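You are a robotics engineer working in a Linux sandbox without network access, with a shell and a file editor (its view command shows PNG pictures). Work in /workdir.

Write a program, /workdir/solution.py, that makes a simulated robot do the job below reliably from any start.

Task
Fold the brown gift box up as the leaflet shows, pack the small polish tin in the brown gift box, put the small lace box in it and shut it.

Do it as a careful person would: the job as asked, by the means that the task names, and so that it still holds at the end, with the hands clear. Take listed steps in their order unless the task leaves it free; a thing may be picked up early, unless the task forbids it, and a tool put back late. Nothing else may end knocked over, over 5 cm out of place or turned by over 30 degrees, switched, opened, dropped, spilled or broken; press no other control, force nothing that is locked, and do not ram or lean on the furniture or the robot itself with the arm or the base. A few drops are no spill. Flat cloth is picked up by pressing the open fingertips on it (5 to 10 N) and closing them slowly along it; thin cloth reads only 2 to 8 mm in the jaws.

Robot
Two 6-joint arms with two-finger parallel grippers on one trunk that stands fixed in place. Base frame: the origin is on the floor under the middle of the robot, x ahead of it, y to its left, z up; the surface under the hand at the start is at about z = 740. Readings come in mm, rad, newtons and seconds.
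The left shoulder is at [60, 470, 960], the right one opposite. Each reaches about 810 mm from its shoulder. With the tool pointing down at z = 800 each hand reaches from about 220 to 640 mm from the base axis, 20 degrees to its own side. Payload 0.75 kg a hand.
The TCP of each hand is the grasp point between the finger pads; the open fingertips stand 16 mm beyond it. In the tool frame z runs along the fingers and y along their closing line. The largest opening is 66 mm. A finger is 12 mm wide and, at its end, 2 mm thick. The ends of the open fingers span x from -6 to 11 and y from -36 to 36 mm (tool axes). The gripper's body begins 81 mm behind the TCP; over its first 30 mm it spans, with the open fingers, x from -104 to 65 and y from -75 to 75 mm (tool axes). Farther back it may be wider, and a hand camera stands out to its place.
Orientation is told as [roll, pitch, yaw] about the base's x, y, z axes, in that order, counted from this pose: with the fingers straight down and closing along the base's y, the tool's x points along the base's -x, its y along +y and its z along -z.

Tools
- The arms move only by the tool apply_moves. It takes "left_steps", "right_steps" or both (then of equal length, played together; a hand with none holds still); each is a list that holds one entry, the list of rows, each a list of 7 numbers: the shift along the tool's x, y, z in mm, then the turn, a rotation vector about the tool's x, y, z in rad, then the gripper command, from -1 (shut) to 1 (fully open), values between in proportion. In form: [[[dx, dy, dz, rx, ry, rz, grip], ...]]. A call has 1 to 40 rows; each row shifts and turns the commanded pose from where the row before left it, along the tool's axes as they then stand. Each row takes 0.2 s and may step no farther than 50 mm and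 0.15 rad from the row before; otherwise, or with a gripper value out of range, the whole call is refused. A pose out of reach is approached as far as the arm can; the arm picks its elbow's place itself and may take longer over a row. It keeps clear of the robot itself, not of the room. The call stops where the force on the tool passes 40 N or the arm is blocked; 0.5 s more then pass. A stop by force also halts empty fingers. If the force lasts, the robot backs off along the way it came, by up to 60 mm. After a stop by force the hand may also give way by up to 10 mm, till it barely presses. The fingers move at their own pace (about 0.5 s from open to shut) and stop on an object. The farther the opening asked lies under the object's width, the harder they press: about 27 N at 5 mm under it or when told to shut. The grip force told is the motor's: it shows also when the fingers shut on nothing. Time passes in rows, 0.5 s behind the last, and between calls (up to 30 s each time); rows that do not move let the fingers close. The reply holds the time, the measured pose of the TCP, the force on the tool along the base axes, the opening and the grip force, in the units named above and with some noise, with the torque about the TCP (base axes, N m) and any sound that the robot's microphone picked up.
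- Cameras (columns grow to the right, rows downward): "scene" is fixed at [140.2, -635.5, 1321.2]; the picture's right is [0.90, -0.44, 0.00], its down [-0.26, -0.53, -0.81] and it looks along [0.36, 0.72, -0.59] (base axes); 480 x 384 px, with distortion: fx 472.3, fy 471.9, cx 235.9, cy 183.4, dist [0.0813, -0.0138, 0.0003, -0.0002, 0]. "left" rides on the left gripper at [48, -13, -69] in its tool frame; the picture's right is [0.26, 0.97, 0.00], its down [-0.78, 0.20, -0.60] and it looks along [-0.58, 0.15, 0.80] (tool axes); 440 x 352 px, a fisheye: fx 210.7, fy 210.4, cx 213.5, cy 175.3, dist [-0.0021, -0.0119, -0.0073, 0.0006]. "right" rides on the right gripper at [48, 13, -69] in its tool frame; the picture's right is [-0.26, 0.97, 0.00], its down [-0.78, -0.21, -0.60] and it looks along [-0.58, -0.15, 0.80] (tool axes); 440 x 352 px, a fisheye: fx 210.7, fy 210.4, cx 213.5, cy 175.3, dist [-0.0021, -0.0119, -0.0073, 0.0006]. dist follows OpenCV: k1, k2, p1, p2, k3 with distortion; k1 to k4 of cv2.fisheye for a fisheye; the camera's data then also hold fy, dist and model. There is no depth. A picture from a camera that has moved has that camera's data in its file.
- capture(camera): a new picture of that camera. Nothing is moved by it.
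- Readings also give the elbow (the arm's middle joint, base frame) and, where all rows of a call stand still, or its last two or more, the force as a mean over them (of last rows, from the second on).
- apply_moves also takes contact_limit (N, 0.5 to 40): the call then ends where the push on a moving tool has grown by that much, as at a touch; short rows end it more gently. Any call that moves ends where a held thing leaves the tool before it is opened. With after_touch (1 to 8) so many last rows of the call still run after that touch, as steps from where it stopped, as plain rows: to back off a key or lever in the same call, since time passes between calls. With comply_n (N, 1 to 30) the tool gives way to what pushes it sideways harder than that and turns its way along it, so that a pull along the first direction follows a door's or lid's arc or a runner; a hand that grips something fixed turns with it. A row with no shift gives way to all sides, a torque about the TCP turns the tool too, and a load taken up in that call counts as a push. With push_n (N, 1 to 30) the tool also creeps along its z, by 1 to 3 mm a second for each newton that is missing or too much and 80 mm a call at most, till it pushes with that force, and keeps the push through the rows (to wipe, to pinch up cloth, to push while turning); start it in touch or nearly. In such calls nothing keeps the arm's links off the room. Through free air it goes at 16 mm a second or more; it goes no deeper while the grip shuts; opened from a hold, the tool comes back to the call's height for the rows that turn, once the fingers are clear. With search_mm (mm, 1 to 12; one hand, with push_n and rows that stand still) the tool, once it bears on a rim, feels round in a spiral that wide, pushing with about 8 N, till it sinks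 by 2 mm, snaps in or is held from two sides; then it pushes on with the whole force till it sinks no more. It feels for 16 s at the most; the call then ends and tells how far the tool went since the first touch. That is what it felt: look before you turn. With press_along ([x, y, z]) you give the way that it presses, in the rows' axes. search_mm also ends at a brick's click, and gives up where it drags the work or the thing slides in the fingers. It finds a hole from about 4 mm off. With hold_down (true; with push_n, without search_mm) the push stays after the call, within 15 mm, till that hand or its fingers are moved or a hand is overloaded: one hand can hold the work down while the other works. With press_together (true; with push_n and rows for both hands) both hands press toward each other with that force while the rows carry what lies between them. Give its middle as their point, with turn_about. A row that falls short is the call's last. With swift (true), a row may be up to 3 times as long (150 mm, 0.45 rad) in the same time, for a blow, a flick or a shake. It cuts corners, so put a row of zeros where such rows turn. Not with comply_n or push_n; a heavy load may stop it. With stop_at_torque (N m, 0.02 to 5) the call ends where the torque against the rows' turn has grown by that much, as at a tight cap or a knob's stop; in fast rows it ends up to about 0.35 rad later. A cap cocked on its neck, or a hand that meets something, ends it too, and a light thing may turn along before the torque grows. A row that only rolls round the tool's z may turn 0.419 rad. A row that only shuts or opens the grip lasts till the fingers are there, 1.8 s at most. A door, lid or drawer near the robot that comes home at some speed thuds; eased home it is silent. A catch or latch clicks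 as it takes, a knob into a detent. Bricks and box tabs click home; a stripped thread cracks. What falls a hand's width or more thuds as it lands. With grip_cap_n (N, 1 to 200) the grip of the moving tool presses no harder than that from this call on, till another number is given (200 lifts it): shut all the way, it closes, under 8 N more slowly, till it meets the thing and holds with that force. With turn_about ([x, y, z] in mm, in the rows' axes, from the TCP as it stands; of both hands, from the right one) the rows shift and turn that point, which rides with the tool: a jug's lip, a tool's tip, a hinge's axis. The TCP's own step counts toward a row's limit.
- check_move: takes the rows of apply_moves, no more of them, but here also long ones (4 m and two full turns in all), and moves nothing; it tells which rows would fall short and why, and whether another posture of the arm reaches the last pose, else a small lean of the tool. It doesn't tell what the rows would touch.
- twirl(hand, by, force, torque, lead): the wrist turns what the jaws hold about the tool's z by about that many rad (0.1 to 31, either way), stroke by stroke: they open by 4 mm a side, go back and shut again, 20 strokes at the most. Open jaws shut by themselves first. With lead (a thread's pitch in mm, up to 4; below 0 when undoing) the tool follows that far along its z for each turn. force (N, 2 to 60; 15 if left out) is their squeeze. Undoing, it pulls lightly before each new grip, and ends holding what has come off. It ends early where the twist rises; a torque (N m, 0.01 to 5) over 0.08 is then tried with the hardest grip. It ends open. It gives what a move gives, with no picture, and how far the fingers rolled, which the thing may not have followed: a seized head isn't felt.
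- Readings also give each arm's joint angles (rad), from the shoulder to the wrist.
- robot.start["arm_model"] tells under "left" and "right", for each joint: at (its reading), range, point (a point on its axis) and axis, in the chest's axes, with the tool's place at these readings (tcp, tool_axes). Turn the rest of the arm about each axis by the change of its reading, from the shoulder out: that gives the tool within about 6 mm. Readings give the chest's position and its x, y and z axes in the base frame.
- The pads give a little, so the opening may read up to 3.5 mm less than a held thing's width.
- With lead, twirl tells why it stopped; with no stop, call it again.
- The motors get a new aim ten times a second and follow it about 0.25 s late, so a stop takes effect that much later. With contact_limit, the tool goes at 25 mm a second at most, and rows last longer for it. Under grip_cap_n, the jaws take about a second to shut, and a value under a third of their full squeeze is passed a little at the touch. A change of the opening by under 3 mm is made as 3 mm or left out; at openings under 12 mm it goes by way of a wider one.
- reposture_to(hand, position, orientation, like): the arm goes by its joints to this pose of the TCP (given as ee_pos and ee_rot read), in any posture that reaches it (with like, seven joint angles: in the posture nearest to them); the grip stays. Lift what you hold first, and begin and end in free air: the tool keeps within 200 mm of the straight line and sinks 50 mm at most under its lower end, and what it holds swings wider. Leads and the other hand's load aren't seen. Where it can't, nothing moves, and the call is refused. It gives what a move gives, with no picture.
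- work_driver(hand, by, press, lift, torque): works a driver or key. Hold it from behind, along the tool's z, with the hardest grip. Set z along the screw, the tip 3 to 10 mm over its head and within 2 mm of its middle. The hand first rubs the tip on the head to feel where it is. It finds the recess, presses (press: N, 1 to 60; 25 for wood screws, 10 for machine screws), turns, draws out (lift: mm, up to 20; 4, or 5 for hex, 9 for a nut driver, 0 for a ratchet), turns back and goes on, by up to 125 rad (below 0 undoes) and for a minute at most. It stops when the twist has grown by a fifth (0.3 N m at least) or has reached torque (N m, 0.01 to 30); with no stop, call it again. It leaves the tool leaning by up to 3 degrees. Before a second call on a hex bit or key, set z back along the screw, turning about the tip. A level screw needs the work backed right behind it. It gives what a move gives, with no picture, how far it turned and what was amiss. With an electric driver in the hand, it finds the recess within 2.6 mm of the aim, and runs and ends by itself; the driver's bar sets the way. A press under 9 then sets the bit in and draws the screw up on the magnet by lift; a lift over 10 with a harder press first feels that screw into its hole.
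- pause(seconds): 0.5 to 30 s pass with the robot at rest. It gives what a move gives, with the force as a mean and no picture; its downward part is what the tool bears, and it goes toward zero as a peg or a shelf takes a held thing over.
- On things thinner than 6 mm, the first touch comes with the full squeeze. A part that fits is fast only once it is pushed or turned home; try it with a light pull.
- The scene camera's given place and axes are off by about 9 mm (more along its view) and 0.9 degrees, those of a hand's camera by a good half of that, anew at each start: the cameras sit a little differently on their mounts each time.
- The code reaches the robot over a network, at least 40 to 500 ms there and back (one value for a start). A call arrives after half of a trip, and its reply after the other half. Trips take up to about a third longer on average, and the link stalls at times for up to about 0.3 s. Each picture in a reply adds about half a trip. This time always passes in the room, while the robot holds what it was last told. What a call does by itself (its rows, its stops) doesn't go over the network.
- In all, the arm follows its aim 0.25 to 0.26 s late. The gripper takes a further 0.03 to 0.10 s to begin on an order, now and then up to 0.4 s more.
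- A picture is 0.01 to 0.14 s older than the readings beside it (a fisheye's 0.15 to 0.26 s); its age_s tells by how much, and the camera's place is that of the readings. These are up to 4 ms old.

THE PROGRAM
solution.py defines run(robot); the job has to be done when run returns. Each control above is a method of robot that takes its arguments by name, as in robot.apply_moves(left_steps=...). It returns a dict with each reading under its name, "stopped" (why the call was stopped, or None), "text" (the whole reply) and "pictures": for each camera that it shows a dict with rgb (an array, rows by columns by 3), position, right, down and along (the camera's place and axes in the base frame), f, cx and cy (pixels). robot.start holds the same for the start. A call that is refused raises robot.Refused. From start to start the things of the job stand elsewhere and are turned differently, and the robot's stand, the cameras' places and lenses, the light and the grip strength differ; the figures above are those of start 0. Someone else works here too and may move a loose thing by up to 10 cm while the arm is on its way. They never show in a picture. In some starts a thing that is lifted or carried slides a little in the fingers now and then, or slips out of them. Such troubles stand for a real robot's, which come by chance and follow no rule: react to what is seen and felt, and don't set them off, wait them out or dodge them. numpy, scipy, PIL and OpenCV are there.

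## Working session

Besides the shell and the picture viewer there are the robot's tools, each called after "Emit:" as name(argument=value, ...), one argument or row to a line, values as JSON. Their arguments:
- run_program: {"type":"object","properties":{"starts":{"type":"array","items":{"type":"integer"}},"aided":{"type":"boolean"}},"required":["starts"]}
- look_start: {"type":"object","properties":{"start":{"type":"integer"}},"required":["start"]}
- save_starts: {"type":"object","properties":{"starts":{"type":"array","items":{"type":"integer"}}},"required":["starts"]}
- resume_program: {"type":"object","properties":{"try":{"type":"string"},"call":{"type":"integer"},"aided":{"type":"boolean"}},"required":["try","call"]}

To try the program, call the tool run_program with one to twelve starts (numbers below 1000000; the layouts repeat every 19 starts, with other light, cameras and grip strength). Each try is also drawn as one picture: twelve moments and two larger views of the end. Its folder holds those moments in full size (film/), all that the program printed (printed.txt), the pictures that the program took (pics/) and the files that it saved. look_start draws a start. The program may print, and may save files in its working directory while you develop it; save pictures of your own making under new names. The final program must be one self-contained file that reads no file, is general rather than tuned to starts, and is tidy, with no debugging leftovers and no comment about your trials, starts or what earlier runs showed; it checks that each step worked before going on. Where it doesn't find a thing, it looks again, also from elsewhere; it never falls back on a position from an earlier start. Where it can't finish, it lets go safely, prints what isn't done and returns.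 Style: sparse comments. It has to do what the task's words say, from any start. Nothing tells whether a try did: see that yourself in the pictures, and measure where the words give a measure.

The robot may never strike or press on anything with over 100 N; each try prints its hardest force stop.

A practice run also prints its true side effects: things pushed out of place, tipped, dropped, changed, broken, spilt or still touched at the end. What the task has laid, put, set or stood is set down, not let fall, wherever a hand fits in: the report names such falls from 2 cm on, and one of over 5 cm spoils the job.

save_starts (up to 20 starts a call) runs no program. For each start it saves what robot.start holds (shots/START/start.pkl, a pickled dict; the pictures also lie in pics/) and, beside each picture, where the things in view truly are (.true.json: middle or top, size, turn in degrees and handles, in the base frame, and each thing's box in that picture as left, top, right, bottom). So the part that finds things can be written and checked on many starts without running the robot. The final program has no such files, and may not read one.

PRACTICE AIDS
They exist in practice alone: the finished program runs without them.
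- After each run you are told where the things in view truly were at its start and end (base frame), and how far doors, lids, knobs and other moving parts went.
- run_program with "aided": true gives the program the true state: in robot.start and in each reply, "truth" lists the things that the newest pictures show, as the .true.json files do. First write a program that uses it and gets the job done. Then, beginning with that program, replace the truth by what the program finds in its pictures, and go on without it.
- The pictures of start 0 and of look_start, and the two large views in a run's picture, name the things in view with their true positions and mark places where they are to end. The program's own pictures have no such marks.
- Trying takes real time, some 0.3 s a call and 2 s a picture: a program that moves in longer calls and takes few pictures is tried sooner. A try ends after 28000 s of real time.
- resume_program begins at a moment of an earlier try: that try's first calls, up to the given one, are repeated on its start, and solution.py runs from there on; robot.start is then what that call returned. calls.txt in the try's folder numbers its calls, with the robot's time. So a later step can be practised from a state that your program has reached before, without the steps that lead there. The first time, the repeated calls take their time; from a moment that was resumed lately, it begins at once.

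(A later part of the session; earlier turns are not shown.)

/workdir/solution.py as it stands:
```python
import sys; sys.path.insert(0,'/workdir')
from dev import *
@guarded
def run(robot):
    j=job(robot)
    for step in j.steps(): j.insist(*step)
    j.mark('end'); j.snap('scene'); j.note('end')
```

```bash
cd /workdir; cat src/g_job.py; cat dev.py
```

```text
# Places (x, y, yaw) of the box where the two arms have most room for each stage.
FOR_SIDES, FOR_FRONT, FOR_FLAP, FOR_LID = (425, -20, 135), (420, 20, 197), (400, 90, 195), (415, 60, 145)
LIFT_PLACES, PUSH_LENGTHS = (0, 25, -25, 45, -45), (25, 50, 75, 100, 130, 160, 200)
EASY = 2.3


def pose_of(box):
    return np.array([box['x'], box['y'], box['yaw']])


def moved(box, pose):
    return box.but(dict(zip(('x', 'y', 'yaw'), pose)))


def apart(a, b):
    """How far two poses of the box are from each other; a degree counts as 2.5 mm."""
    d = np.subtract(a, b)
    return np.hypot(norm(d[..., :2], axis=-1), 2.5 * deg(wrap(rad(d[..., 2]))))


class Job(Packer):
    def __init__(self, robot):
        super().__init__(robot)
        self.place, self.random = None, np.random.default_rng(0)

    def room_for(self, box):
        """How far the box, standing there, keeps from other things, and how safely its weight is on the table."""
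        Rs, ts = stacked(box)
        points = np.einsum('nij,nj->ni', Rs[OWNER[::3]], SPOT[::3]) + ts[OWNER[::3]]
        support = inside(self.rims, box.at([(0, 0, 0), (0, LID_CREASE, 0)])) - (56, 6)
        return np.r_[distance_to(self.fixtures(), points).min(), support]

    def route_to(self, pose):
        """Of many bowed ways to slide the box to a pose, the straightest that touches nothing."""
        here, least = pose_of(self.box), np.minimum(10, self.room_for(self.box) - 2)
        span = np.r_[(pose - here)[:2], deg(wrap(rad(pose[2] - here[2])))]
        t = np.linspace(0, 1, max(9, int(apart(pose, here) / 25)))[:, None]
        bows = np.r_[[(0, 0, 0)], self.random.normal(size=(150, 3)) * (50, 50, 15)]
        for bow in bows[np.argsort(apart(bows, 0))]:
            route = [moved(self.box, p) for p in here + t * span + 4 * t * (1 - t) * bow]
            if all((self.room_for(box) >= least).all() for box in route[1:]):
                return route
        raise Blocked('no clear way for the box')

    def plan_leg(self, pose):
        """The longest part of the way to a pose that one grip can do."""
        route = self.route_to(pose)
        for count in range(len(route), 3, -2):
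            with contextlib.suppress(Blocked):
                hand, plan = self.cheapest(self.plan_shift, [route[:count]])
                return hand, plan, {**plan['bends'], **dict(zip(('x', 'y', 'yaw'), pose_of(route[count - 1])))}
        raise Blocked('nowhere to grip the box')

    def plan_at(self, box, planner, options):
        here, self.box = self.box, box
        try:
            return self.cheapest(planner, *options)
        finally:
            self.box = here

    def best_place(self, place, planner, options, inertia):
        """Weighs the ease of a step against the way there: first about the usual place, then all over the table.

        Gives the pose, and the first leg toward it unless the box had best stay."""
        here = pose_of(self.box)

        def offers(poses):
            poses = onto_table(self.rims, poses, 72)
            return list(zip((np.minimum(apart(poses, place), 150) + apart(poses, here) / 8) / 30, map(tuple, poses)))

        queue = offers(np.r_[place + grid(range(-20, 81, 10), range(-90, 61, 15), range(-24, 25, 6)),
                             self.random.uniform((280, -300, 0), (620, 300, 360), (2500, 3))])
        queue.append(((min(apart(here, place), 150) - inertia) / 30, None))
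        best, least, tried = None, np.inf, np.empty((0, 3))
        while queue:
            queue.sort(key=lambda offer: -offer[0])
            price, pose = queue.pop()
            if price + EASY >= least:
                break
            with contextlib.suppress(Blocked):
                box = moved(self.box, pose or here)
                if pose:
                    far = max(norm(box.at([0, 0, 0]) - arm.shoulder) for arm in self.arm.values()) > 860
                    if far or (apart(tried, pose) < 18).any() or self.room_for(box).min() < 14:
                        continue
                    tried = np.r_[tried, [pose]]
                total = price + max(self.plan_at(box, planner, options)[1]['cost'], EASY)
                if total < least:
                    best, least = (pose, pose and self.plan_leg(np.array(pose))), total
                if total < least + 1:
                    queue += offers(pose_of(box) + grid((-20, 0, 20), (-20, 0, 20), (-8, 0, 8)))
        self.note('search', len(tried), best and best[0] and np.round(best[0]), round(least, 1))  # dev
        if best is None:
            raise Blocked('there is no place on the table where the arms could do it')
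        return best

    def bring(self, place, planner, options, anew):
        """Slides the box to where a step can be done well, and plans the step there."""
        for _ in range(5):
            place, leg = self.best_place(place, planner, options, 25 if anew else 45)
            if not leg:
                break
            self.note('shift', leg[0], np.round([leg[2][k] for k in ('x', 'y', 'yaw')]), round(leg[1]['cost'], 1))  # dev
            self.act(self.shift, *leg)
            anew = False
        return self.cheapest(planner, *options)

    def ease_of_start(self, box):
        """What it costs to raise the lid of the flat blank there and take hold of it."""
        with contextlib.suppress(Blocked):
            raised = box.but({'lid': 16})
            return self.plan_at(box, self.plan_lift, [LIFT_PLACES])[1]['cost'] + self.plan_at(raised, self.plan_shift, [[[raised]]])[1]['cost']
        return 30 + apart(pose_of(box), FOR_SIDES) / 20

    def plan_nudge(self, hand, azimuth, distance, more):
        """A push, priced by how good a start it leads to, with so many more pushes after it."""
        plan = self.plan_push(hand, azimuth, distance)
        there = self.box.but(plan['after'])
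        if (self.room_for(there) < np.minimum(self.room_for(self.box), 14) - 2).any():
            raise Blocked('no room for the blank')
        ease = self.ease_of_start(there)
        if more and ease > 5:
            with contextlib.suppress(Blocked):
                ease = min(ease, self.plan_at(there, self.plan_nudge, [PUSHED_EDGES, PUSH_LENGTHS, [more - 1]])[1]['cost'])
        return {**plan, 'cost': ease + .5 + plan['cost'] / 3 + distance / 200}

    def nudge(self):
        """Pushes the flat blank to where the hands can get at its lid."""
        for _ in range(4):
            ease = self.ease_of_start(self.box)
            self.note('ease', round(ease, 1))  # dev
            if ease < 6:
                return
            with contextlib.suppress(Blocked):
                hand, plan = self.cheapest(self.plan_nudge, PUSHED_EDGES, PUSH_LENGTHS, [1])
                if plan['cost'] < ease:
                    self.note('push', hand, np.round(list(plan['after'].values())), round(plan['cost'], 1))  # dev
                    self.act(self.push, hand, plan, plan['after'])
                    continue
            return

    def act(self, action, hand, plan, after):
        """Does an action and looks at the outcome; after holds what it ought to change."""
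        before, smooth = self.box, True
        try:
            action(hand, plan)
        except Trouble as why:
            print(f'{action.__name__}: {why}')
            self.note('TROUBLE', str(why)[:110])  # dev
            self.retreat(hand, plan.get('wedged'))
            smooth = False
        self.box = self.box.but({**{k: before[k] for k in ('z', 'rock', *CREASES)}, **after})
        self.home(hand, OTHER[hand])
        others = [before] * bool(after) + [before.but(plan['sprung'])] if 'sprung' in plan else [before] * bool(after)
        self.look({k: (-70 if 'ear' in k else 0, 130) for k in after if k in CREASES}, others)
        return smooth

    def step(self, done, planner, action, after, place=None, options=()):
        """Plans and acts till the pictures show that it is done."""
        for attempt in range(4):
            if done(self.box):
                return
            if place:
                hand, plan = self.bring(place, planner, options, attempt > 0 or place != self.place)
                self.place = place
            else:
                hand, plan = self.cheapest(planner, *options)
            self.note('do', action.__name__, hand, round(plan['cost'], 1))  # dev
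            self.act(action, hand, plan, after)
        if not done(self.box):
            raise Trouble('it did not take')

    def start_lid(self):
        if self.box['lid'] < 12:
            self.nudge()
        self.step(lambda box: box['lid'] > 12, self.plan_lift, self.lift_lid, {'lid': 16}, None, [LIFT_PLACES])

    def fold(self, name, place, top, dwell, least, after):
        self.step(lambda box: box[name] > least, lambda hand: self.plan_crease(hand, name, top, dwell), self.crease, after, place)

    def side(self, which):
        self.fold(which + ' side', FOR_SIDES, 165, 28, 84, {which + ' side': 91, which + ' front ear': -25, which + ' back ear': -25})

    def ear(self, name, place):
        side = PANELS[name][0]
        self.step(lambda box: box[name] > 78, self.plan_ear, self.fold_ear, {name: 90, side: self.box[side]}, place, [[name]])

    def front(self):
        self.fold('front wall', FOR_FRONT, 92, 2, 33, {'front wall': 44, 'wall top': 8, 'inner wall': 3})

    def double_wall(self):
        self.step(lambda box: box['front wall'] > 80 and box['wall top'] + box['inner wall'] > 165,
                  self.plan_roll, self.roll, ROLLED, FOR_FRONT, [(40, -40)])

    def wing(self, which, place):
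        self.fold(which + ' lid wing', place, 160, 14, 80, {which + ' lid wing': 98})

    def flap(self):
        self.fold('lid flap', FOR_FLAP, 130, 0, 45, {'lid flap': 56})

    def back(self):
        self.step(lambda box: box['back wall'] > 27, self.plan_back, self.raise_back, {'back wall': 37, 'lid': 12}, FOR_LID, [(1, -1)])

    def pack(self, name):
        def plan_all(_, names):
            return dict(cost=max(self.cheapest(self.plan_carry, [k], [self.berths(k)])[1]['cost'] for k in names))

        loose = [k for k in WARES if not self.packed(k)]
        for names in [loose, [name]] * (name in loose):
            with contextlib.suppress(Blocked):
                self.bring(pose_of(self.box), plan_all, [[names]], False)
                break
        if name in loose:
            self.transfer(name, self.berths, self.packed)

    def close(self):
        def slope(box):
            return box['back wall'] + box['lid']

        self.things.clear()
        after = {'back wall': 88, 'lid': 92, 'lid flap': 86}
        for _ in range(2):
            self.step(lambda box: slope(box) > 150, self.plan_shut, self.shut, after, FOR_LID)
            self.step(lambda box: not 150 < slope(box) < 176, self.plan_latch, self.latch, after)
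            if slope(self.box) > 150:
                return
        raise Trouble('the lid does not stay shut')

    def transfer(self, name, berths, there):
        """Carries a thing to one of its berths; one that got away is looked for and taken again."""
        for _ in range(6):
            try:
                hand, plan = self.cheapest(self.plan_carry, [name], [berths(name)])
            except Blocked:
                if there(name):
                    return
                raise
            self.note(name, hand, round(plan['cost'], 1), np.round(plan['berth']))  # dev
            if self.act(self.carry, hand, plan, {}) and there(name):
                return
            self.locate(name, self.things[name][0])
            if there(name):
                return
        raise Trouble(f'the {name} cannot be brought to its place')

    def clear_space(self):
        """Puts aside a thing that lies where the arms work together, or at the very end of their reach."""
        for name in WARES:
            place = self.things[name][0]
            reach = min(norm((place - arm.shoulder)[:2]) for arm in self.arm.values())
            if norm(place - onto_table(self.rims, MIDDLE, 70)) < 200 or reach > 620:
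                with contextlib.suppress(Blocked):
                    self.transfer(name, self.lay_bys, lambda name: norm(self.things[name][0] - place) > 110)

    def steps(self):
        return [('finding the things', self.get_bearings),
                ('making room', self.clear_space),
                ('raising the lid', self.start_lid),
                ('folding up the left side', self.side, 'left'),
                ('folding up the right side', self.side, 'right'),
                ('making more room', self.clear_space),
                ('folding in the right front ear', self.ear, 'right front ear', FOR_SIDES),
                ('folding in the left back ear', self.ear, 'left back ear', FOR_SIDES),
                ('folding in the left front ear', self.ear, 'left front ear', FOR_FRONT),
                ('folding in the right back ear', self.ear, 'right back ear', FOR_FRONT),
                ('folding up the front wall', self.front),
                ('rolling the inner wall over', self.double_wall),
                ('folding the right lid wing', self.wing, 'right', FOR_FLAP),
                ('folding the lid flap', self.flap),
                ('folding the left lid wing', self.wing, 'left', FOR_LID),
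                ('raising the back wall', self.back),
                ('packing the tin', self.pack, 'tin'),
                ('packing the lace box', self.pack, 'lace box'),
                ('shutting the box', self.close)]

    def insist(self, what, step, *details):
        """A step that fails is begun once more, after the hands have drawn back and looked again."""
        self.mark(what)  # dev
        try:
            step(*details)
        except (Trouble, self.robot.Refused) as why:
            print(f'{what}: {why}; once more')
            self.note('INSIST', str(why)[:110])  # dev
            self.retreat('left')
            if step != self.get_bearings:
                self.home(*HANDS)
                self.look()
            step(*details)


def run(robot):
    job = Job(robot)
    steps = job.steps()
    try:
        while steps:
            job.insist(*steps[0])
            del steps[0]
        print('The box is folded, packed and shut.')
    except Exception as why:
        print(f'Stopped: {why}. Not done:', ', '.join(step[0] for step in steps))
            job.retreat('left')
"""harness: logging against truth, checkpoints"""
import sys,glob,pickle,os,time,traceback
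from scipy.optimize import least_squares
SRC=''.join(open(f).read() for f in sorted(glob.glob('/workdir/src/*.py')))
open('/tmp/all.py','w').write(SRC); exec(compile(SRC,'/tmp/all.py','exec'))
np.set_printoptions(precision=1,suppress=True,linewidth=200)
DRY=bool(os.environ.get('DRY'))
def from_truth(t,box):
    t={x['name'][15:] or 'base':x for x in t if x['name'].startswith('brown gift box') and 'inside' not in x['name']}
    box=box.but({k:x['now'] for k,x in t.items() if 'now' in x})
    if 'base' in t: box=box.but({'x':t['base']['centre'][0],'y':t['base']['centre'][1],'yaw':t['base']['yaw']%360})
    keys=['x','y','yaw','z','rock','roll']+[k for k in CREASES if k not in t]; v0=np.array([box[k] for k in keys],float)
    def res(v):
        F=box.but(dict(zip(keys,v))).frames(); r=[(v-v0)[3:]*.003]
        for k,x in t.items():
            if k=='base': r.append(F[k][1]-x['centre'])
            else:
                R,o=F[PANELS[k][0]]; a=R@PANELS[k][2][:,0]; d=x['pivot']-(R@PANELS[k][1]+o); r.append(d if 'ear' in k else d-a*(a@d))
        return np.concatenate(r)
    s=least_squares(res,v0,loss='soft_l1',max_nfev=15); x=s.x.copy(); x[3:]=(x[3:]+150)%360-150; return box.but(dict(zip(keys,x)))
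def short(k): return ''.join(w[0] for w in k.split()) if ' ' in k else k
def show(box,old=None): return ' '.join(f'{short(k)}={v:.0f}' for k,v in box.v.items() if abs(v-(old[k] if old else 0))>(2 if old else 1.4))
def diff(a,b,t=3.5): return 'd(%.0f %.0f %.1f) '%(a['x']-b['x'],a['y']-b['y'],(a['yaw']-b['yaw']+180)%360-180)+' '.join(f'{short(k)}:{a[k]:.0f}/{b[k]:.0f}' for k in list(a.v)[3:] if abs(a[k]-b[k])>t)
FMAX=31
class Spy:
    def __init__(s,robot,n): s.r=robot; s.n=n; s.start=robot.start; s.last=robot.start; s.Refused=getattr(robot,'Refused',Exception); s.sounds=[]; s.truth=[]
    def __getattr__(s,k):
        def f(**kw):
            r=getattr(s.r,k)(**kw); s.n+=1; s.last=r
            s.sounds+=[f'F{h[0]}={norm(r[h+"_ft_force"]):.0f}@{s.n}' for h in HANDS if h+'_ft_force' in r and norm(r[h+'_ft_force'])>FMAX]
            s.truth=(s.truth if k=='capture' else [])+list(r.get('truth') or [])
            s.sounds+=[l[:250 if 'reach' in l else 60] for l in r['text'].split('\n') if not DRY and any(w in l for w in('sound','click','thud','heard','out of reach'))]
            return r
        return f
Top=[c for c in list(globals().values()) if isinstance(c,type) and issubclass(c,Mover)][-1]
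class Dev(Top):
    shown=None; verbose=False; spoil=False
    def note(s,*a,box=None):
        if DRY and a[0] in('held','top','over','down','pinched','rocked','level','seat','seated','table','touch','lid','free','half','tucked','out','front','gripped','set down','pushed'): return
        if a[0]=='search' and a[1]==0: return
        o=[]; ref=box or s.box
        for h,arm in s.arm.items():
            e=arm.tip()[0]-arm.goal()[0]
            if norm(e)>3.5 and ref and not box: o.append(h[0].upper()+'e'+str((ref.axes().T@e).round().astype(int)))
        t=s.robot.truth
        now=from_truth(t,ref) if ref and any('gift' in x['name'] for x in t) else None
        txt=''
        if now is not None: txt=show(now,s.shown); s.shown=now
        if box: txt=f'#{len(SHOTS)-1} '+(diff(box,now)+' | '+txt if now else show(box))
        if a[0] in('spot','locate'):
            for x in t[::-1]:
                if a[1] in x['name'] and 'goal' not in x['name']: txt=f"#{len(SHOTS)-1} true {np.array(x['centre'])} yaw {x.get('yaw')}"; break
        print(s.robot.n,*a,*o,'|',txt,*s.robot.sounds,file=LOG,flush=True); s.robot.sounds=[]
    def note_(s,*a,**k): pass
    def send(s,rows,**k):
        try: r=Top.send(s,rows,**k)
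        finally:
            for h,way in rows.items():
                a=s.arm[h]; L=[a.links(w[0]) for w in way]; low=[norm(l[3][3]-a.shoulder) for l in L if l[0][2]<TABLE+60]
                if low:
                    with open('forces.txt','a') as f: print(s.robot.n,h,round(min(low)),round(low[-1]),round(max(low)),round(norm(way[-1][2]),1),round(norm(s.robot.last.get(h+'_ft_force',0)),1),[x.name for x in traceback.extract_stack()[-5:-1] if x.name not in('move','grip','send')][-1],file=f)
        if s.verbose and not DRY:
            f=[x.name for x in traceback.extract_stack()[-4:-1]]
            s.note(' ',[x for x in f if x not in('move',)][-1],*[h[0].upper()+str((s.box.axes().T@(s.arm[h].tip()[0]-s.box.at([0,0,0]))).round().astype(int))+'w%.0f'%s.arm[h].opening for h in rows])
        if DRY:
            for h in rows:
                c=clearance(s.balls_of(h),s.fixtures()[:4],s.balls_of(OTHER[h]))
                if c<0: print(s.robot.n,'TIGHT',h,round(float(c)),round(float(clearance(s.balls_of(h),s.fixtures()[:4]))))
        return r
    def snap(s,c):
        if DRY: return
        r=s.robot.capture(camera=c); SHOTS.append(dict(cam=c,pic=r['pictures'][c],q={h:a.q.copy() for h,a in s.arm.items()},w={h:a.opening for h,a in s.arm.items()},truth=r.get('truth'),prior=s.box and s.box.v,n=s.robot.n,errors=dict(s.errors)))
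        with open('shots.pkl','ab') as f: pickle.dump(SHOTS[-1],f)
        return r
    def view(s,c,picture=None):
        if picture is None: picture=s.robot.start['pictures'][c] if DRY else s.snap(c)['pictures'][c]
        return Top.view(s,c,picture)
    def mark(s,name):
        d={k:v for k,v in s.__dict__.items() if k!='robot'}
        MARKS[name]=pickle.dumps((d,s.robot.n)); pickle.dump(MARKS,open('marks.pkl','wb')); print(f'== {name} call {s.robot.n} t={s.robot.last.get("time_s",0):.0f} cpu={time.process_time():.0f}',file=LOG,flush=True)
class DryDev(Dev):
    def get_bearings(s):
        from util import truth
        T=truth(s.robot.r.n); b=T['brown gift box']; s.box=Box(*b['centre'][:2],b['yaw']%360); s.margin=13
        for k,n in(('tin','small polish tin'),('lace box','small lace box')): s.things[k]=np.r_[T[n]['centre'][:2],TABLE],turn(2,rad(T[n].get('yaw') or 0))
        n=s.robot.r.n%19; e=308 if n in(1,11,6,8) else 258; Q=turn(2,rad(-45 if n in(8,16) else 0))
        s.rims=[(Q@[-1.,0,0],-e),(Q@[0,-1.,0],{8:225,16:179}.get(n,272))]
        near,S={8:(np.array([552,-515,740.]),turn(2,rad(-138))),16:(np.array([644,-384,740.]),turn(2,rad(-130)))}.get(n,(np.array([730+e-258,-6,740.]),turn(2,rad(-97))))
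        y0={8:485,16:530}.get(n,440 if e==258 else 392)
        s.clutter=[block((e+95+85*k,y0-25,0),(e+145+85*k,y0+25,65),Q,(0,0,740)) for k in range(3)]+[block((e+60,y0+50,0),(e+330,y0+130,65),Q,(0,0,740))]
        s.leaflet=[block((-212,-98,0),(212,98,12),S,near),block((-212,0,0),(212,98,180),S,near),block((-212,0,0),(212,40,300),S@turn(0,-rad(27)),near-98*S[:,1])]
        for h in HANDS: s.anchor(h)
        s.home(*HANDS)
    def look(s,*a,**k): pass
    glance=locate=look
    def drift(s,*a): return 0*UP
    def likeliest(s,h,boxes): return boxes[9 if len(boxes)<30 else -3]
    def spot(s,h,name,near,reach): R=s.arm[h].goal()[1]; s.things[name]=near,s.things[name][1] if reach>50 else turn(2,np.arctan2(-R[0,1],R[1,1]))
SPOIL=(114,115,116);SHOTS=[];MARKS={};LOG=None
def rundir(n,start=None): return sorted(glob.glob(f'/workdir/runs/{n:03d}_start{"*" if start is None else start}'))[0]
def log(*a): print(*a,file=LOG,flush=True)
def job(robot,run=None,mark=None,start=None):
    global LOG; LOG=sys.stdout if DRY else open('log.txt','w'); C=DryDev if DRY else Dev
    if run is None:
        j=C(Spy(robot,0))
        if not DRY: pickle.dump(robot.start,open('start.pkl','wb')); j.spoil=int(os.getcwd().split('start')[-1]) in SPOIL
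    else:
        d,n=pickle.loads(pickle.load(open(rundir(run,start)+'/marks.pkl','rb'))[mark]); j=C.__new__(C); j.clicks=0; j.clutter=[]; j.random=np.random.default_rng(0); j.__dict__.update(d); j.robot=Spy(robot,n)
    if DRY: robot.job=j
    return j
def guarded(f):
    def run(robot):
        try: f(robot)
        except Exception: traceback.print_exc(limit=-4,file=LOG); LOG.flush()
    return run
```

```bash
cd /workdir; sed -n 258,332p src/e_fold.py; cat src/c_move.py
```

```text
                widths = [40] * 3 + [0] * (len(route) + 1) + [36] * 2
                plans.append(dict(way=[to(*w) for w in zip(ways[i], Rs[i], widths)], bends={'lid flap': 10} if name == 'lid' else {}, cost=cost))
        if not plans:
            raise Blocked('nowhere to grip the box')
        return min(plans, key=lambda plan: plan['cost'])

    def shift(self, hand, plan):
        """Takes a raised panel by its faces and slides the box to a new place."""
        way = plan['way']
        self.make_way(hand, [w[0] for w in way], [w[1] for w in way], 36., self.box.blocks())
        self.travel(hand, *way[0][:3], self.box.blocks())
        self.move({hand: way[1:3]}, 10)
        self.move({hand: [to(width=0), way[3]]}, 5, rest=3)
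        self.move({hand: way[4:-2] + [to(width=36)]}, 6, rest=1)
        self.move({hand: way[-2:]}, 8)

    def plan_ear(self, hand, name):
        """The jaws take the ear by its faces and twist it about its crease."""
        side, at = PANELS[name][:2]
        sx, sy = np.sign(at[:2])
        c = grid((0, -10, 10, -18, 18), (0, 180))
        grips = aim(90 * sy, -c[:, 0], 0, c[:, 1])
        angles = np.linspace(self.box[name], 155, 14)
        axes = self.box.axes() @ turn(1, rad(2 * sx)) @ turn(2, rad(angles) * sx * sy)
        way = self.box.at([sx * 86.6, sy * 63, 0]) + axes @ [0, sy * 35, 31]
        way, Rs = np.tile(np.r_[way[:1] + [90 * UP, 35 * UP], way], (len(c), 1, 1)), axes[np.r_[0, 0, :14]] @ grips[:, None]
        widths = np.r_[30, 30, 30, 0 * angles[1:]]
        i, cost = self.choose(hand, way, Rs, widths, abs(c[:, 0]) / 20, self.box.blocks(family(side)), jump=1)
        swept = self.arm[hand].balls(way[i, ::2], Rs[i, ::2], widths[::2])
        spots = [(sx * x, -sy * y) for y in (45, 20, 92) for x in (30, 0, -35)]
        blocks = self.box.blocks(['base', 'back wall', 'front wall']) + self.swung(name, {name: 100})
        *hold, more = self.plan_press(OTHER[hand], spots, blocks, swept)
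        return dict(way=[to(*w) for w in zip(way[i], Rs[i], widths)], angles=angles, hold=hold, cost=cost + more)

    def fold_ear(self, hand, plan):
        way = plan['way']
        self.press(OTHER[hand], *plan['hold'], force=8)
        self.travel(hand, *way[0][:3], self.box.blocks())
        self.move({hand: way[1:3]}, 10)
        self.grip(hand, 0)
        self.move({hand: way[3:]}, 10)
        self.note('top')  # dev
        self.pause(12)
        back = [w for w, t in zip(way[2:], plan['angles']) if t > 84][::-1]
        self.move({hand: back + [to(width=24)]}, 10, rest=2)
        self.rise(hand)
        self.rise(OTHER[hand])

    def plan_roll(self, hand, place):
        """The inner finger carries the inner wall over and down, till both pinch the double wall."""
        axes = self.box.axes()
        inward = axes[:, 1]
        c = grid((24, 16), range(-48, 49, 8), (-90, 90), (place,))
        wall, bent = self.box['front wall'], np.clip(self.box['wall top'] + self.box['inner wall'], 4, 100)
        knots = np.array([(wall - 14, bent), (86, bent), (86, 80), (90, 130), (90, 156)] if bent < 40 else
                         [(wall - 10, bent - 10), (min(wall + 15, 86), min(bent + 25, 130)), (88, 135), (90, 156)], float)
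        stages = np.concatenate([np.linspace(a, b, int(norm(b - a) / 14) + 1, False) for a, b in zip(knots, knots[1:])] + [knots[-1:]])
        ways, Rs, widths, pushes = [], [], [], []
        for wall, over in stages:
            box = self.box.but({'front wall': wall, 'wall top': over * .6, 'inner wall': over * .4})
            R, t = box.frames()['inner wall']
            tool = axes @ aim(90, (c[:, 0] + 4) * np.interp(over, (100, 160), (1, 0)) - 4, c[:, 1], c[:, 2])
            finger = tool[:, :, 1] * np.sign(tool[:, :, 1] @ inward)[:, None]
            tip = R @ [0, -121.3 - np.interp(over, (110, 160), (36, 38)), 0] + t + c[:, 3:] * axes[:, 0]
            tip -= R[:, 2] * standoff(tool, finger, -R[:, 2], 10)[:, None]
            behind = (tip - box.on('front wall', [0, -114.7, -CARD / 2])) @ inward + np.interp(over, (60, 100, 150), (25, 14, 8))
            widths.append(np.clip(behind / (finger @ inward), 30, WIDE))
            ways.append(tip - finger * widths[-1][:, None] / 2)
            Rs.append(tool)
            pushes.append(R[:, 2] * np.interp(over, (5, 15, 40, 100, 150), (1, 4, 4, 2, 3)))
        ways = np.stack([ways[0] + 50 * UP - 30 * inward, ways[0] + 20 * pushes[0] / -norm(pushes[0])] + ways, 1)
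        Rs, widths = np.stack(Rs[:1] * 2 + Rs, 1), np.stack(widths[:1] * 2 + widths, 1)
        liking = (24 - c[:, 0]) / 8 + (c[:, 1] / 28) ** 2
        blocks = self.box.blocks(family('front wall') + ['left front ear', 'right front ear'])
        i, cost = self.choose(hand, ways, Rs, widths, liking, blocks)


SIZES = {'tin': np.array([26, 26, 9.5]), 'lace box': np.array([37.5, 21, 9])}


def to(p=None, R=None, width=None, force=None):
    """A waypoint of the fingertips' middle; what is left out stays as it is."""
    return p, R, width, force


def hover(p, R):
    return p + 50 * UP - 50 * R[..., 2]


def clearance(centres, blocks, balls=None, slack=SLACK):
    low = [middle[2] + abs(R[2]) @ half < TABLE + 9 for R, middle, half in blocks]
    d = np.minimum(distance_to(itertools.compress(blocks, low), centres), centres[..., 2] - TABLE) + slack
    d = np.minimum(d, distance_to([b for b, flat in zip(blocks, low) if not flat], centres))
    if balls is not None:
        points = balls.reshape(-1, 3).astype(np.float32)
        radii = np.resize(RADII, len(points)).astype(np.float32)
        flat = centres.reshape(-1, 3).astype(np.float32)
        near = [np.sqrt(np.maximum((c * c).sum(1)[:, None] - 2 * c @ points.T + (points * points).sum(1), 0)) - radii
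                for c in np.array_split(flat, 1 + len(flat) // 4000)]
        d = np.minimum(d, np.concatenate([n.min(1) for n in near]).reshape(d.shape) - 4)
    return (d - RADII).min(-1)


class Mover:
    def __init__(self, robot):
        self.robot = robot
        self.arm = {h: Arm(robot.start, h) for h in HANDS}
        self.leaflet, self.clutter, self.things, self.rims = [], [], {}, []
        self.margin, self.clicks = 55, 0

    def fixtures(self, without=None):
        things = [(S, place + SIZES[k] * UP, SIZES[k]) for k, (place, S) in self.things.items() if k != without]
        return [PLATFORM, *self.leaflet, *self.clutter, *things]

    def heard(self, reply):
        for arm in self.arm.values():
            arm.read(reply)
        self.clicks += reply['text'].count('click')
        return reply

    def send(self, ways, persist=0, **options):
        """Plays each hand's list of joint angles, opening and push.

        A finger that parts from the card may be taken for a loss: persist tells how often to go on then."""
        for first in range(0, max(map(len, ways.values())), 40):
            steps = {h + '_steps': [[self.arm[h].row(*d) for d in way[first:first + 40]]] for h, way in ways.items()}
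            reply = self.heard(self.robot.apply_moves(**steps, **options))
            if reply['stopped'] or 'out of reach' in reply['text']:
                for h in HANDS if reply['stopped'] else ways:
                    self.arm[h].settle()
                row = re.search(r'row (\d+).*held thing', reply['stopped'] or '')
                if not (row and persist):
                    raise Trouble(reply['stopped'] or 'the arm fell short')
                self.note('persist', row[1])  # dev
                rest = {h: way[first + int(row[1]) - 1:] for h, way in ways.items()}
                for h, way in rest.items():
                    self.arm[h].wanted, _, self.arm[h].force = way[0]
                return self.send(rest, persist - 1, **options)

    def grip(self, hand, width, rows=3, **options):
        self.move({hand: to(width=width)}, 40, rest=rows - 1, **options)

    def move(self, paths, step=20., rest=0, exact=False, **options):
        """Straight lines through each hand's waypoints; step is the length of a row."""
        paths = {h: w if isinstance(w, list) else [w] for h, w in paths.items()}
        now = {h: (*self.arm[h].goal(), self.arm[h].width, self.arm[h].force) for h in paths}
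        dense = {h: [] for h in paths}
        for i in range(max(map(len, paths.values()))):
            then = {h: [a if b is None else np.array(b, float) for a, b in zip(now[h], w[min(i, len(w) - 1)])]
                    for h, w in paths.items()}
            n = int(np.ceil(max(max(norm(then[h][0] - now[h][0]) / step, norm(then[h][3] - now[h][3]) / 4, 1e-3,
                                    norm(to_vec(now[h][1].T @ then[h][1])) / min(.1, step / 100),
                                    abs(then[h][2] - now[h][2]) / (2 * step)) for h in paths)))
            for h in paths:
                (p0, R0, w0, f0), (p1, R1, w1, f1) = now[h], then[h]
                spin = to_vec(R0.T @ R1)
                for t in np.arange(1, n + 1) / n:
                    q, spare = self.arm[h].solve(p0 + (p1 - p0) * t, R0 @ from_vec(spin * t))[:2]
                    if spare < -8:
                        raise Trouble(f'out of the {h} arm\'s reach')
                    dense[h].append((q - self.arm[h].offset, w0 + (w1 - w0) * t, f0 + (f1 - f0) * t))
            now = then
        self.send({h: way + way[-1:] * rest for h, way in dense.items()}, **options)
        if exact:
            self.trim(paths)

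    def trim(self, hands):
        """In free air: takes out what the tips are off."""
        for _ in range(2):
            rows = {}
            for h in hands:
                arm = self.arm[h]
                if norm(arm.tip()[0] - arm.goal()[0]) > 1.2:
                    q, arm.wanted = arm.wanted, arm.learn()
                    rows[h] = [(q, arm.width, arm.force)]
            if rows:
                self.send(rows)

    def pause(self, seconds):
        self.heard(self.robot.pause(seconds=seconds))

    def balls_of(self, hand):
        arm = self.arm[hand]
        return arm.balls(*arm.goal(), arm.width)

    def choose(self, hand, ways, Rs, width, liking, blocks, balls=None, without=None, jump=2.7, span=0):
        """Of the ways (each with its tool axes), the one with most reach and room to spare.

        A folded arm is too stiff to press gently: span is the least distance of the wrist from the shoulder."""
        arm = self.arm[hand]
        Rs = Rs[:, None] if Rs.ndim == 3 else Rs
        width = np.broadcast_to(width, ways.shape[:2])
        q, spare, _, wrist = arm.solve(ways, Rs)
        if span:
            spare = np.where(ways[..., 2] < TABLE + 20, np.minimum(spare, norm(wrist - arm.shoulder, axis=-1) - span), spare)
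        spare = np.where((abs(np.diff(q, axis=1)) < jump).all((1, 2)), spare.min(1), -1)
        cost = liking + 3 * np.exp(-np.maximum(spare, 0) / 12)
        order = [i for i in np.argsort(cost) if spare[i] > 0 and cost[i] < np.inf]
        best, least = None, np.inf
        for first in range(0, len(order), 100):
            some = np.array(order[first:first + 100])
            if cost[some[0]] >= least:
                break
            room = clearance(arm.balls(ways[some], Rs[some], width[some]), blocks + self.fixtures(without), balls).min(1)
            total = np.where(room > 0, cost[some] + 4 * np.exp(-np.maximum(room, 0) / 7), np.inf)
            if total.min() < least:
                best, least = some[total.argmin()], total.min()
        if best is None:
            raise Blocked(f'no clear pose for the {hand} hand')
        return best, least

    def travel(self, hand, p, R, width, blocks, rest=0, ask=True):
        """By the joints from one pose in free air to another, over the top if need be."""
        arm = self.arm[hand]
        ends = [arm.goal(), (p, R)]
        other, best = self.balls_of(OTHER[hand]), None
        for lift, back in ((0, 0), (40, 0), (80, 20), (40, 80), (140, 50), (100, 150), (200, 150), (40, 220)):
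            between = [(a + lift * UP + back * unit((arm.shoulder - a) * [1, 1, 0]), A) for a, A in ends]
            solved = [arm.solve(*pose) for pose in [ends[0], *between, ends[1]]]
            if min(s[1] for s in solved[1:]) < -8:
                continue
            way = [solved[0][0]]
            for (a, *_), (b, *_) in zip(solved, solved[1:]):
                n = int(np.ceil(max(abs(b - a)[:3].max() / .06, abs(b - a)[3:].sum() / .13)))
                way += [a + (b - a) * (i + 1) / n for i in range(n)]
            poses = [np.array(x) for x in zip(*map(arm.pose, way))]
            room = clearance(arm.balls(*poses, max(width, arm.width)), blocks + self.fixtures(), other, 0)
            want = np.minimum(self.margin, np.minimum(room[0] + 4 * np.arange(len(way)), room[-1] + 4 * np.arange(len(way))[::-1]))
            risk = (want - room).max()
            if room.min() > min(-6, room[0] - 2) and (best is None or risk < best[0] - 3):
                best = risk, way
                if risk < 1:
                    break
        if best is None:
            if not (ask and self.arm[OTHER[hand]].goal()[0][2] > TABLE + 135 and self.stand_by(OTHER[hand], blocks)):
                raise Blocked(f'no clear way for the {hand} hand')
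            return self.travel(hand, p, R, width, blocks, rest, False)
        self.send({hand: [(q - arm.offset, width, np.zeros(3)) for q in best[1][1:] + best[1][-1:] * max(rest, len(best[1]) < 2)]})

    def stand_by(self, hand, blocks):
        """A hand that is idle high above the table goes over to its own side."""
        arm = self.arm[hand]
        if arm.goal()[0][2] > TABLE + 115:
            self.travel(hand, arm.shoulder * [1, .8, 1] + [290, 0, 60], aim(0, 10), arm.width, blocks, ask=False)
            return True

    def make_way(self, hand, places, axes, width, blocks):
        """The idle hand stands by if this one's poses would come near it."""
        swept = self.arm[hand].balls(np.array(places), np.array(axes), width)
        if clearance(swept, [], self.balls_of(OTHER[hand]), 99).min() < 20:
            self.stand_by(OTHER[hand], blocks)

    def rise(self, *hands):
        paths = {}
        for hand in hands:
            p, R = self.arm[hand].goal()
            paths[hand] = [to(force=np.zeros(3)), to(p + 50 * UP), to(hover(p, R))]
        self.move(paths, 12)

    def retreat(self, first, wedged=None):
        """After a move that went wrong: lets go and draws the hands out, upward unless wedged under a panel."""
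        for hand in (first, OTHER[first]):
            arm = self.arm[hand]
            for _ in range(3):
                with contextlib.suppress(Trouble):
                    if arm.opening > 1.5:
                        self.grip(hand, min(WIDE, arm.opening + 12), 4, grip_cap_n=200)
                    p, R = arm.goal()
                    back = -50 * R[:, 2] * (hand == wedged)
                    way = p + np.array([back, back + max(0, TABLE + 130 - p[2]) * UP])
                    if arm.solve(way, R)[1].min() > -5:
                        self.move({hand: [to(w, force=np.zeros(3)) for w in way]}, 8)
                    else:
                        self.send({hand: [(arm.wanted - [0, .02 * k, 0, 0, 0, 0], arm.width, np.zeros(3)) for k in range(12)]})
                    break
        for hand in HANDS:
            self.anchor(hand)

    def anchor(self, hand):
        """Ties the command to a known pose again; the hand is in free air."""
        arm = self.arm[hand]
        arm.wanted = arm.q.copy()
        p, R = arm.sent = arm.pose(arm.q - arm.trailing(arm.q))
        angles = Rotation.from_matrix(R @ DOWN).as_euler('xyz')
        with contextlib.suppress(self.robot.Refused):
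            self.heard(self.robot.reposture_to(hand=hand, position=list(map(float, p - R @ TIP)), orientation=list(map(float, angles))))
```

```bash
cd /workdir; cat shutlog.sh; bash shutlog.sh 071 170 | tail -120; cat mk.py build.py ed.py
```

```text
for d in runs/$1_*; do echo -n "${d##*start}: "; awk '/shutting the box/{f=1} f' $d/log.txt | grep "half\|tucked\|down\|out\|front\|bear\|scores\| do \|TROUBLE" | cut -d' ' -f2- | sed -E 's/ (rfe|lfe|rbe|lbe|x|y|yaw|ls|rs|llw|rlw)=[-0-9]+//g; s/ (wt|iw|rfe|lfe|rbe|lbe|ls|rs|llw|rlw):[-0-9\/]+//g; s/ +/ /g; s/\[ /[/g; s/\| *//g; s/#[0-9]+ //' | tr '\n' ';' | cut -c1-${2:-700}; echo; done
114: do shut right 2.2 Re[-3 1 -3] ;half 1.0 Le[0 0 6] Re[3 1 -2] bw=91 lid=60;scores {np.False_: 515} d(3 3 0.4) ;tucked Le[1 10 6] Re[3 -2 -1] ;down Le[1 8 3] lid=62;down Le

115: do shut right 2.4 Le[3 -1 -3] ;half 0.0 bw=91 lid=59;scores {np.False_: 554} d(3 -3 -0.9) lid=57;tucked Le[3 10 1] Re[-2 -5 2] lid=54;down Le[3 9 -2] lid=60;down Le[3 7 -

116: do shut right 1.9 Re[-3 3 -6] ;half 2.0 Le[1 -2 3] Re[1 3 -2] bw=91 lid=55;scores {np.False_: 912} d(2 2 -0.2) ;tucked Le[4 9 -1] lid=51;down Le[3 6 -1] lid=57;down Le[4 

117: do shut right 1.3 Re[4 5 4] ;half -0.0 Le[-5 1 -1] bw=91 lid=55;scores {np.False_: 823} d(-2 -2 -0.8) ;tucked lf=128;down Le[-2 5 3] bw=84 lid=68 lf=119;down Le[-2 4 2] l

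118: do shut right 2.6 Re[-2 4 -2] ;half 1.0 Le[-2 0 6] bw=91 lid=58;scores {np.False_: 666} d(2 -1 -0.5) ;tucked bw=84 lid=67 lf=110;down Le[-2 0 3] lid=72 lf=102;down Le[-3 

119: do shut right 1.6 Re[-5 2 -3] ;half 7.0 Re[-2 5 -10] bw=91 lid=60;scores {np.False_: 494} d(2 3 1.5) ;tucked Le[4 2 -6] Re[-5 0 -9] bw=86 lid=68 lf=117;down Le[4 2 -6] Re

120: do shut right 2.6 Re[0 3 -3] ;half 0.0 Le[0 -1 6] bw=91 lid=58;scores {np.False_: 715} d(-2 0 -0.5) ;tucked Re[3 -4 4] lf=128;down Le[-1 4 1] Re[3 -1 3] bw=87 lid=67 lf=1

121: do shut right 1.3 ;half 4.0 Re[6 4 -4] bw=91 lid=54;scores {np.False_: 879} d(3 -3 -0.4) ;tucked Le[-1 -1 4] Re[6 -1 -3] bw=83 lid=66 lf=97;down Re[6 3 -6] lid=73 lf=94;d

"""python3 mk.py [run starts(comma list) 'mark' [nsteps [v]]] -> writes the dev solution.py"""
import sys,pickle,glob
H="import sys; sys.path.insert(0,'/workdir')\nfrom dev import *\n@guarded\ndef run(robot):\n"
E="    j.mark('end'); j.snap('scene'); j.note('end')\n"
if len(sys.argv)<2:
    open('solution.py','w').write(H+"    j=job(robot)\n    for step in j.steps(): j.insist(*step)\n"+E)
else:
    RUN,key=int(sys.argv[1]),sys.argv[3]; import os; os.environ['DRY']='1'; from dev import *
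    for start in map(int,sys.argv[2].split(',')):
        M=pickle.load(open(rundir(RUN,start)+'/marks.pkl','rb')); name=[k for k in M if key in k][0]
        print(name,'try',os.path.basename(rundir(RUN,start)),'call',pickle.loads(M[name])[1])
    k=[s[0] for s in Top.steps(Top.__new__(Top))].index(name); n=int(sys.argv[4]) if len(sys.argv)>4 else 99
    open('solution.py','w').write(H+f"    j=job(robot,{RUN},{name!r},robot.n if DRY else int(os.getcwd().split('start')[-1])); j.verbose={len(sys.argv)>5}\n    for step in j.steps()[{k}:{k+n}]: j.insist(*step)\n"+E)
"""src/*.py -> solution.py (self-contained, without the lines marked '# dev')"""
import glob
src=''.join(open(f).read() for f in sorted(glob.glob('/workdir/src/*.py')))
open('/workdir/solution.py','w').write(''.join(l for l in src.splitlines(True) if not l.rstrip().endswith('# dev')))
"""edit helpers"""
class F:
    def __init__(s,n): s.n='/workdir/src/'+n.removesuffix('.py')+'.py' if '/' not in n else n; s.s=open(s.n).read()
    def rep(s,a,b,new):
        i=s.s.index(a); j=s.s.index(b,i) if b else len(s.s); s.s=s.s[:i]+new+s.s[j:]; return s
    def sub(s,a,b):
        assert s.s.count(a)==1,(a,s.s.count(a)); s.s=s.s.replace(a,b); return s
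    def save(s): open(s.n,'w').write(s.s)
```

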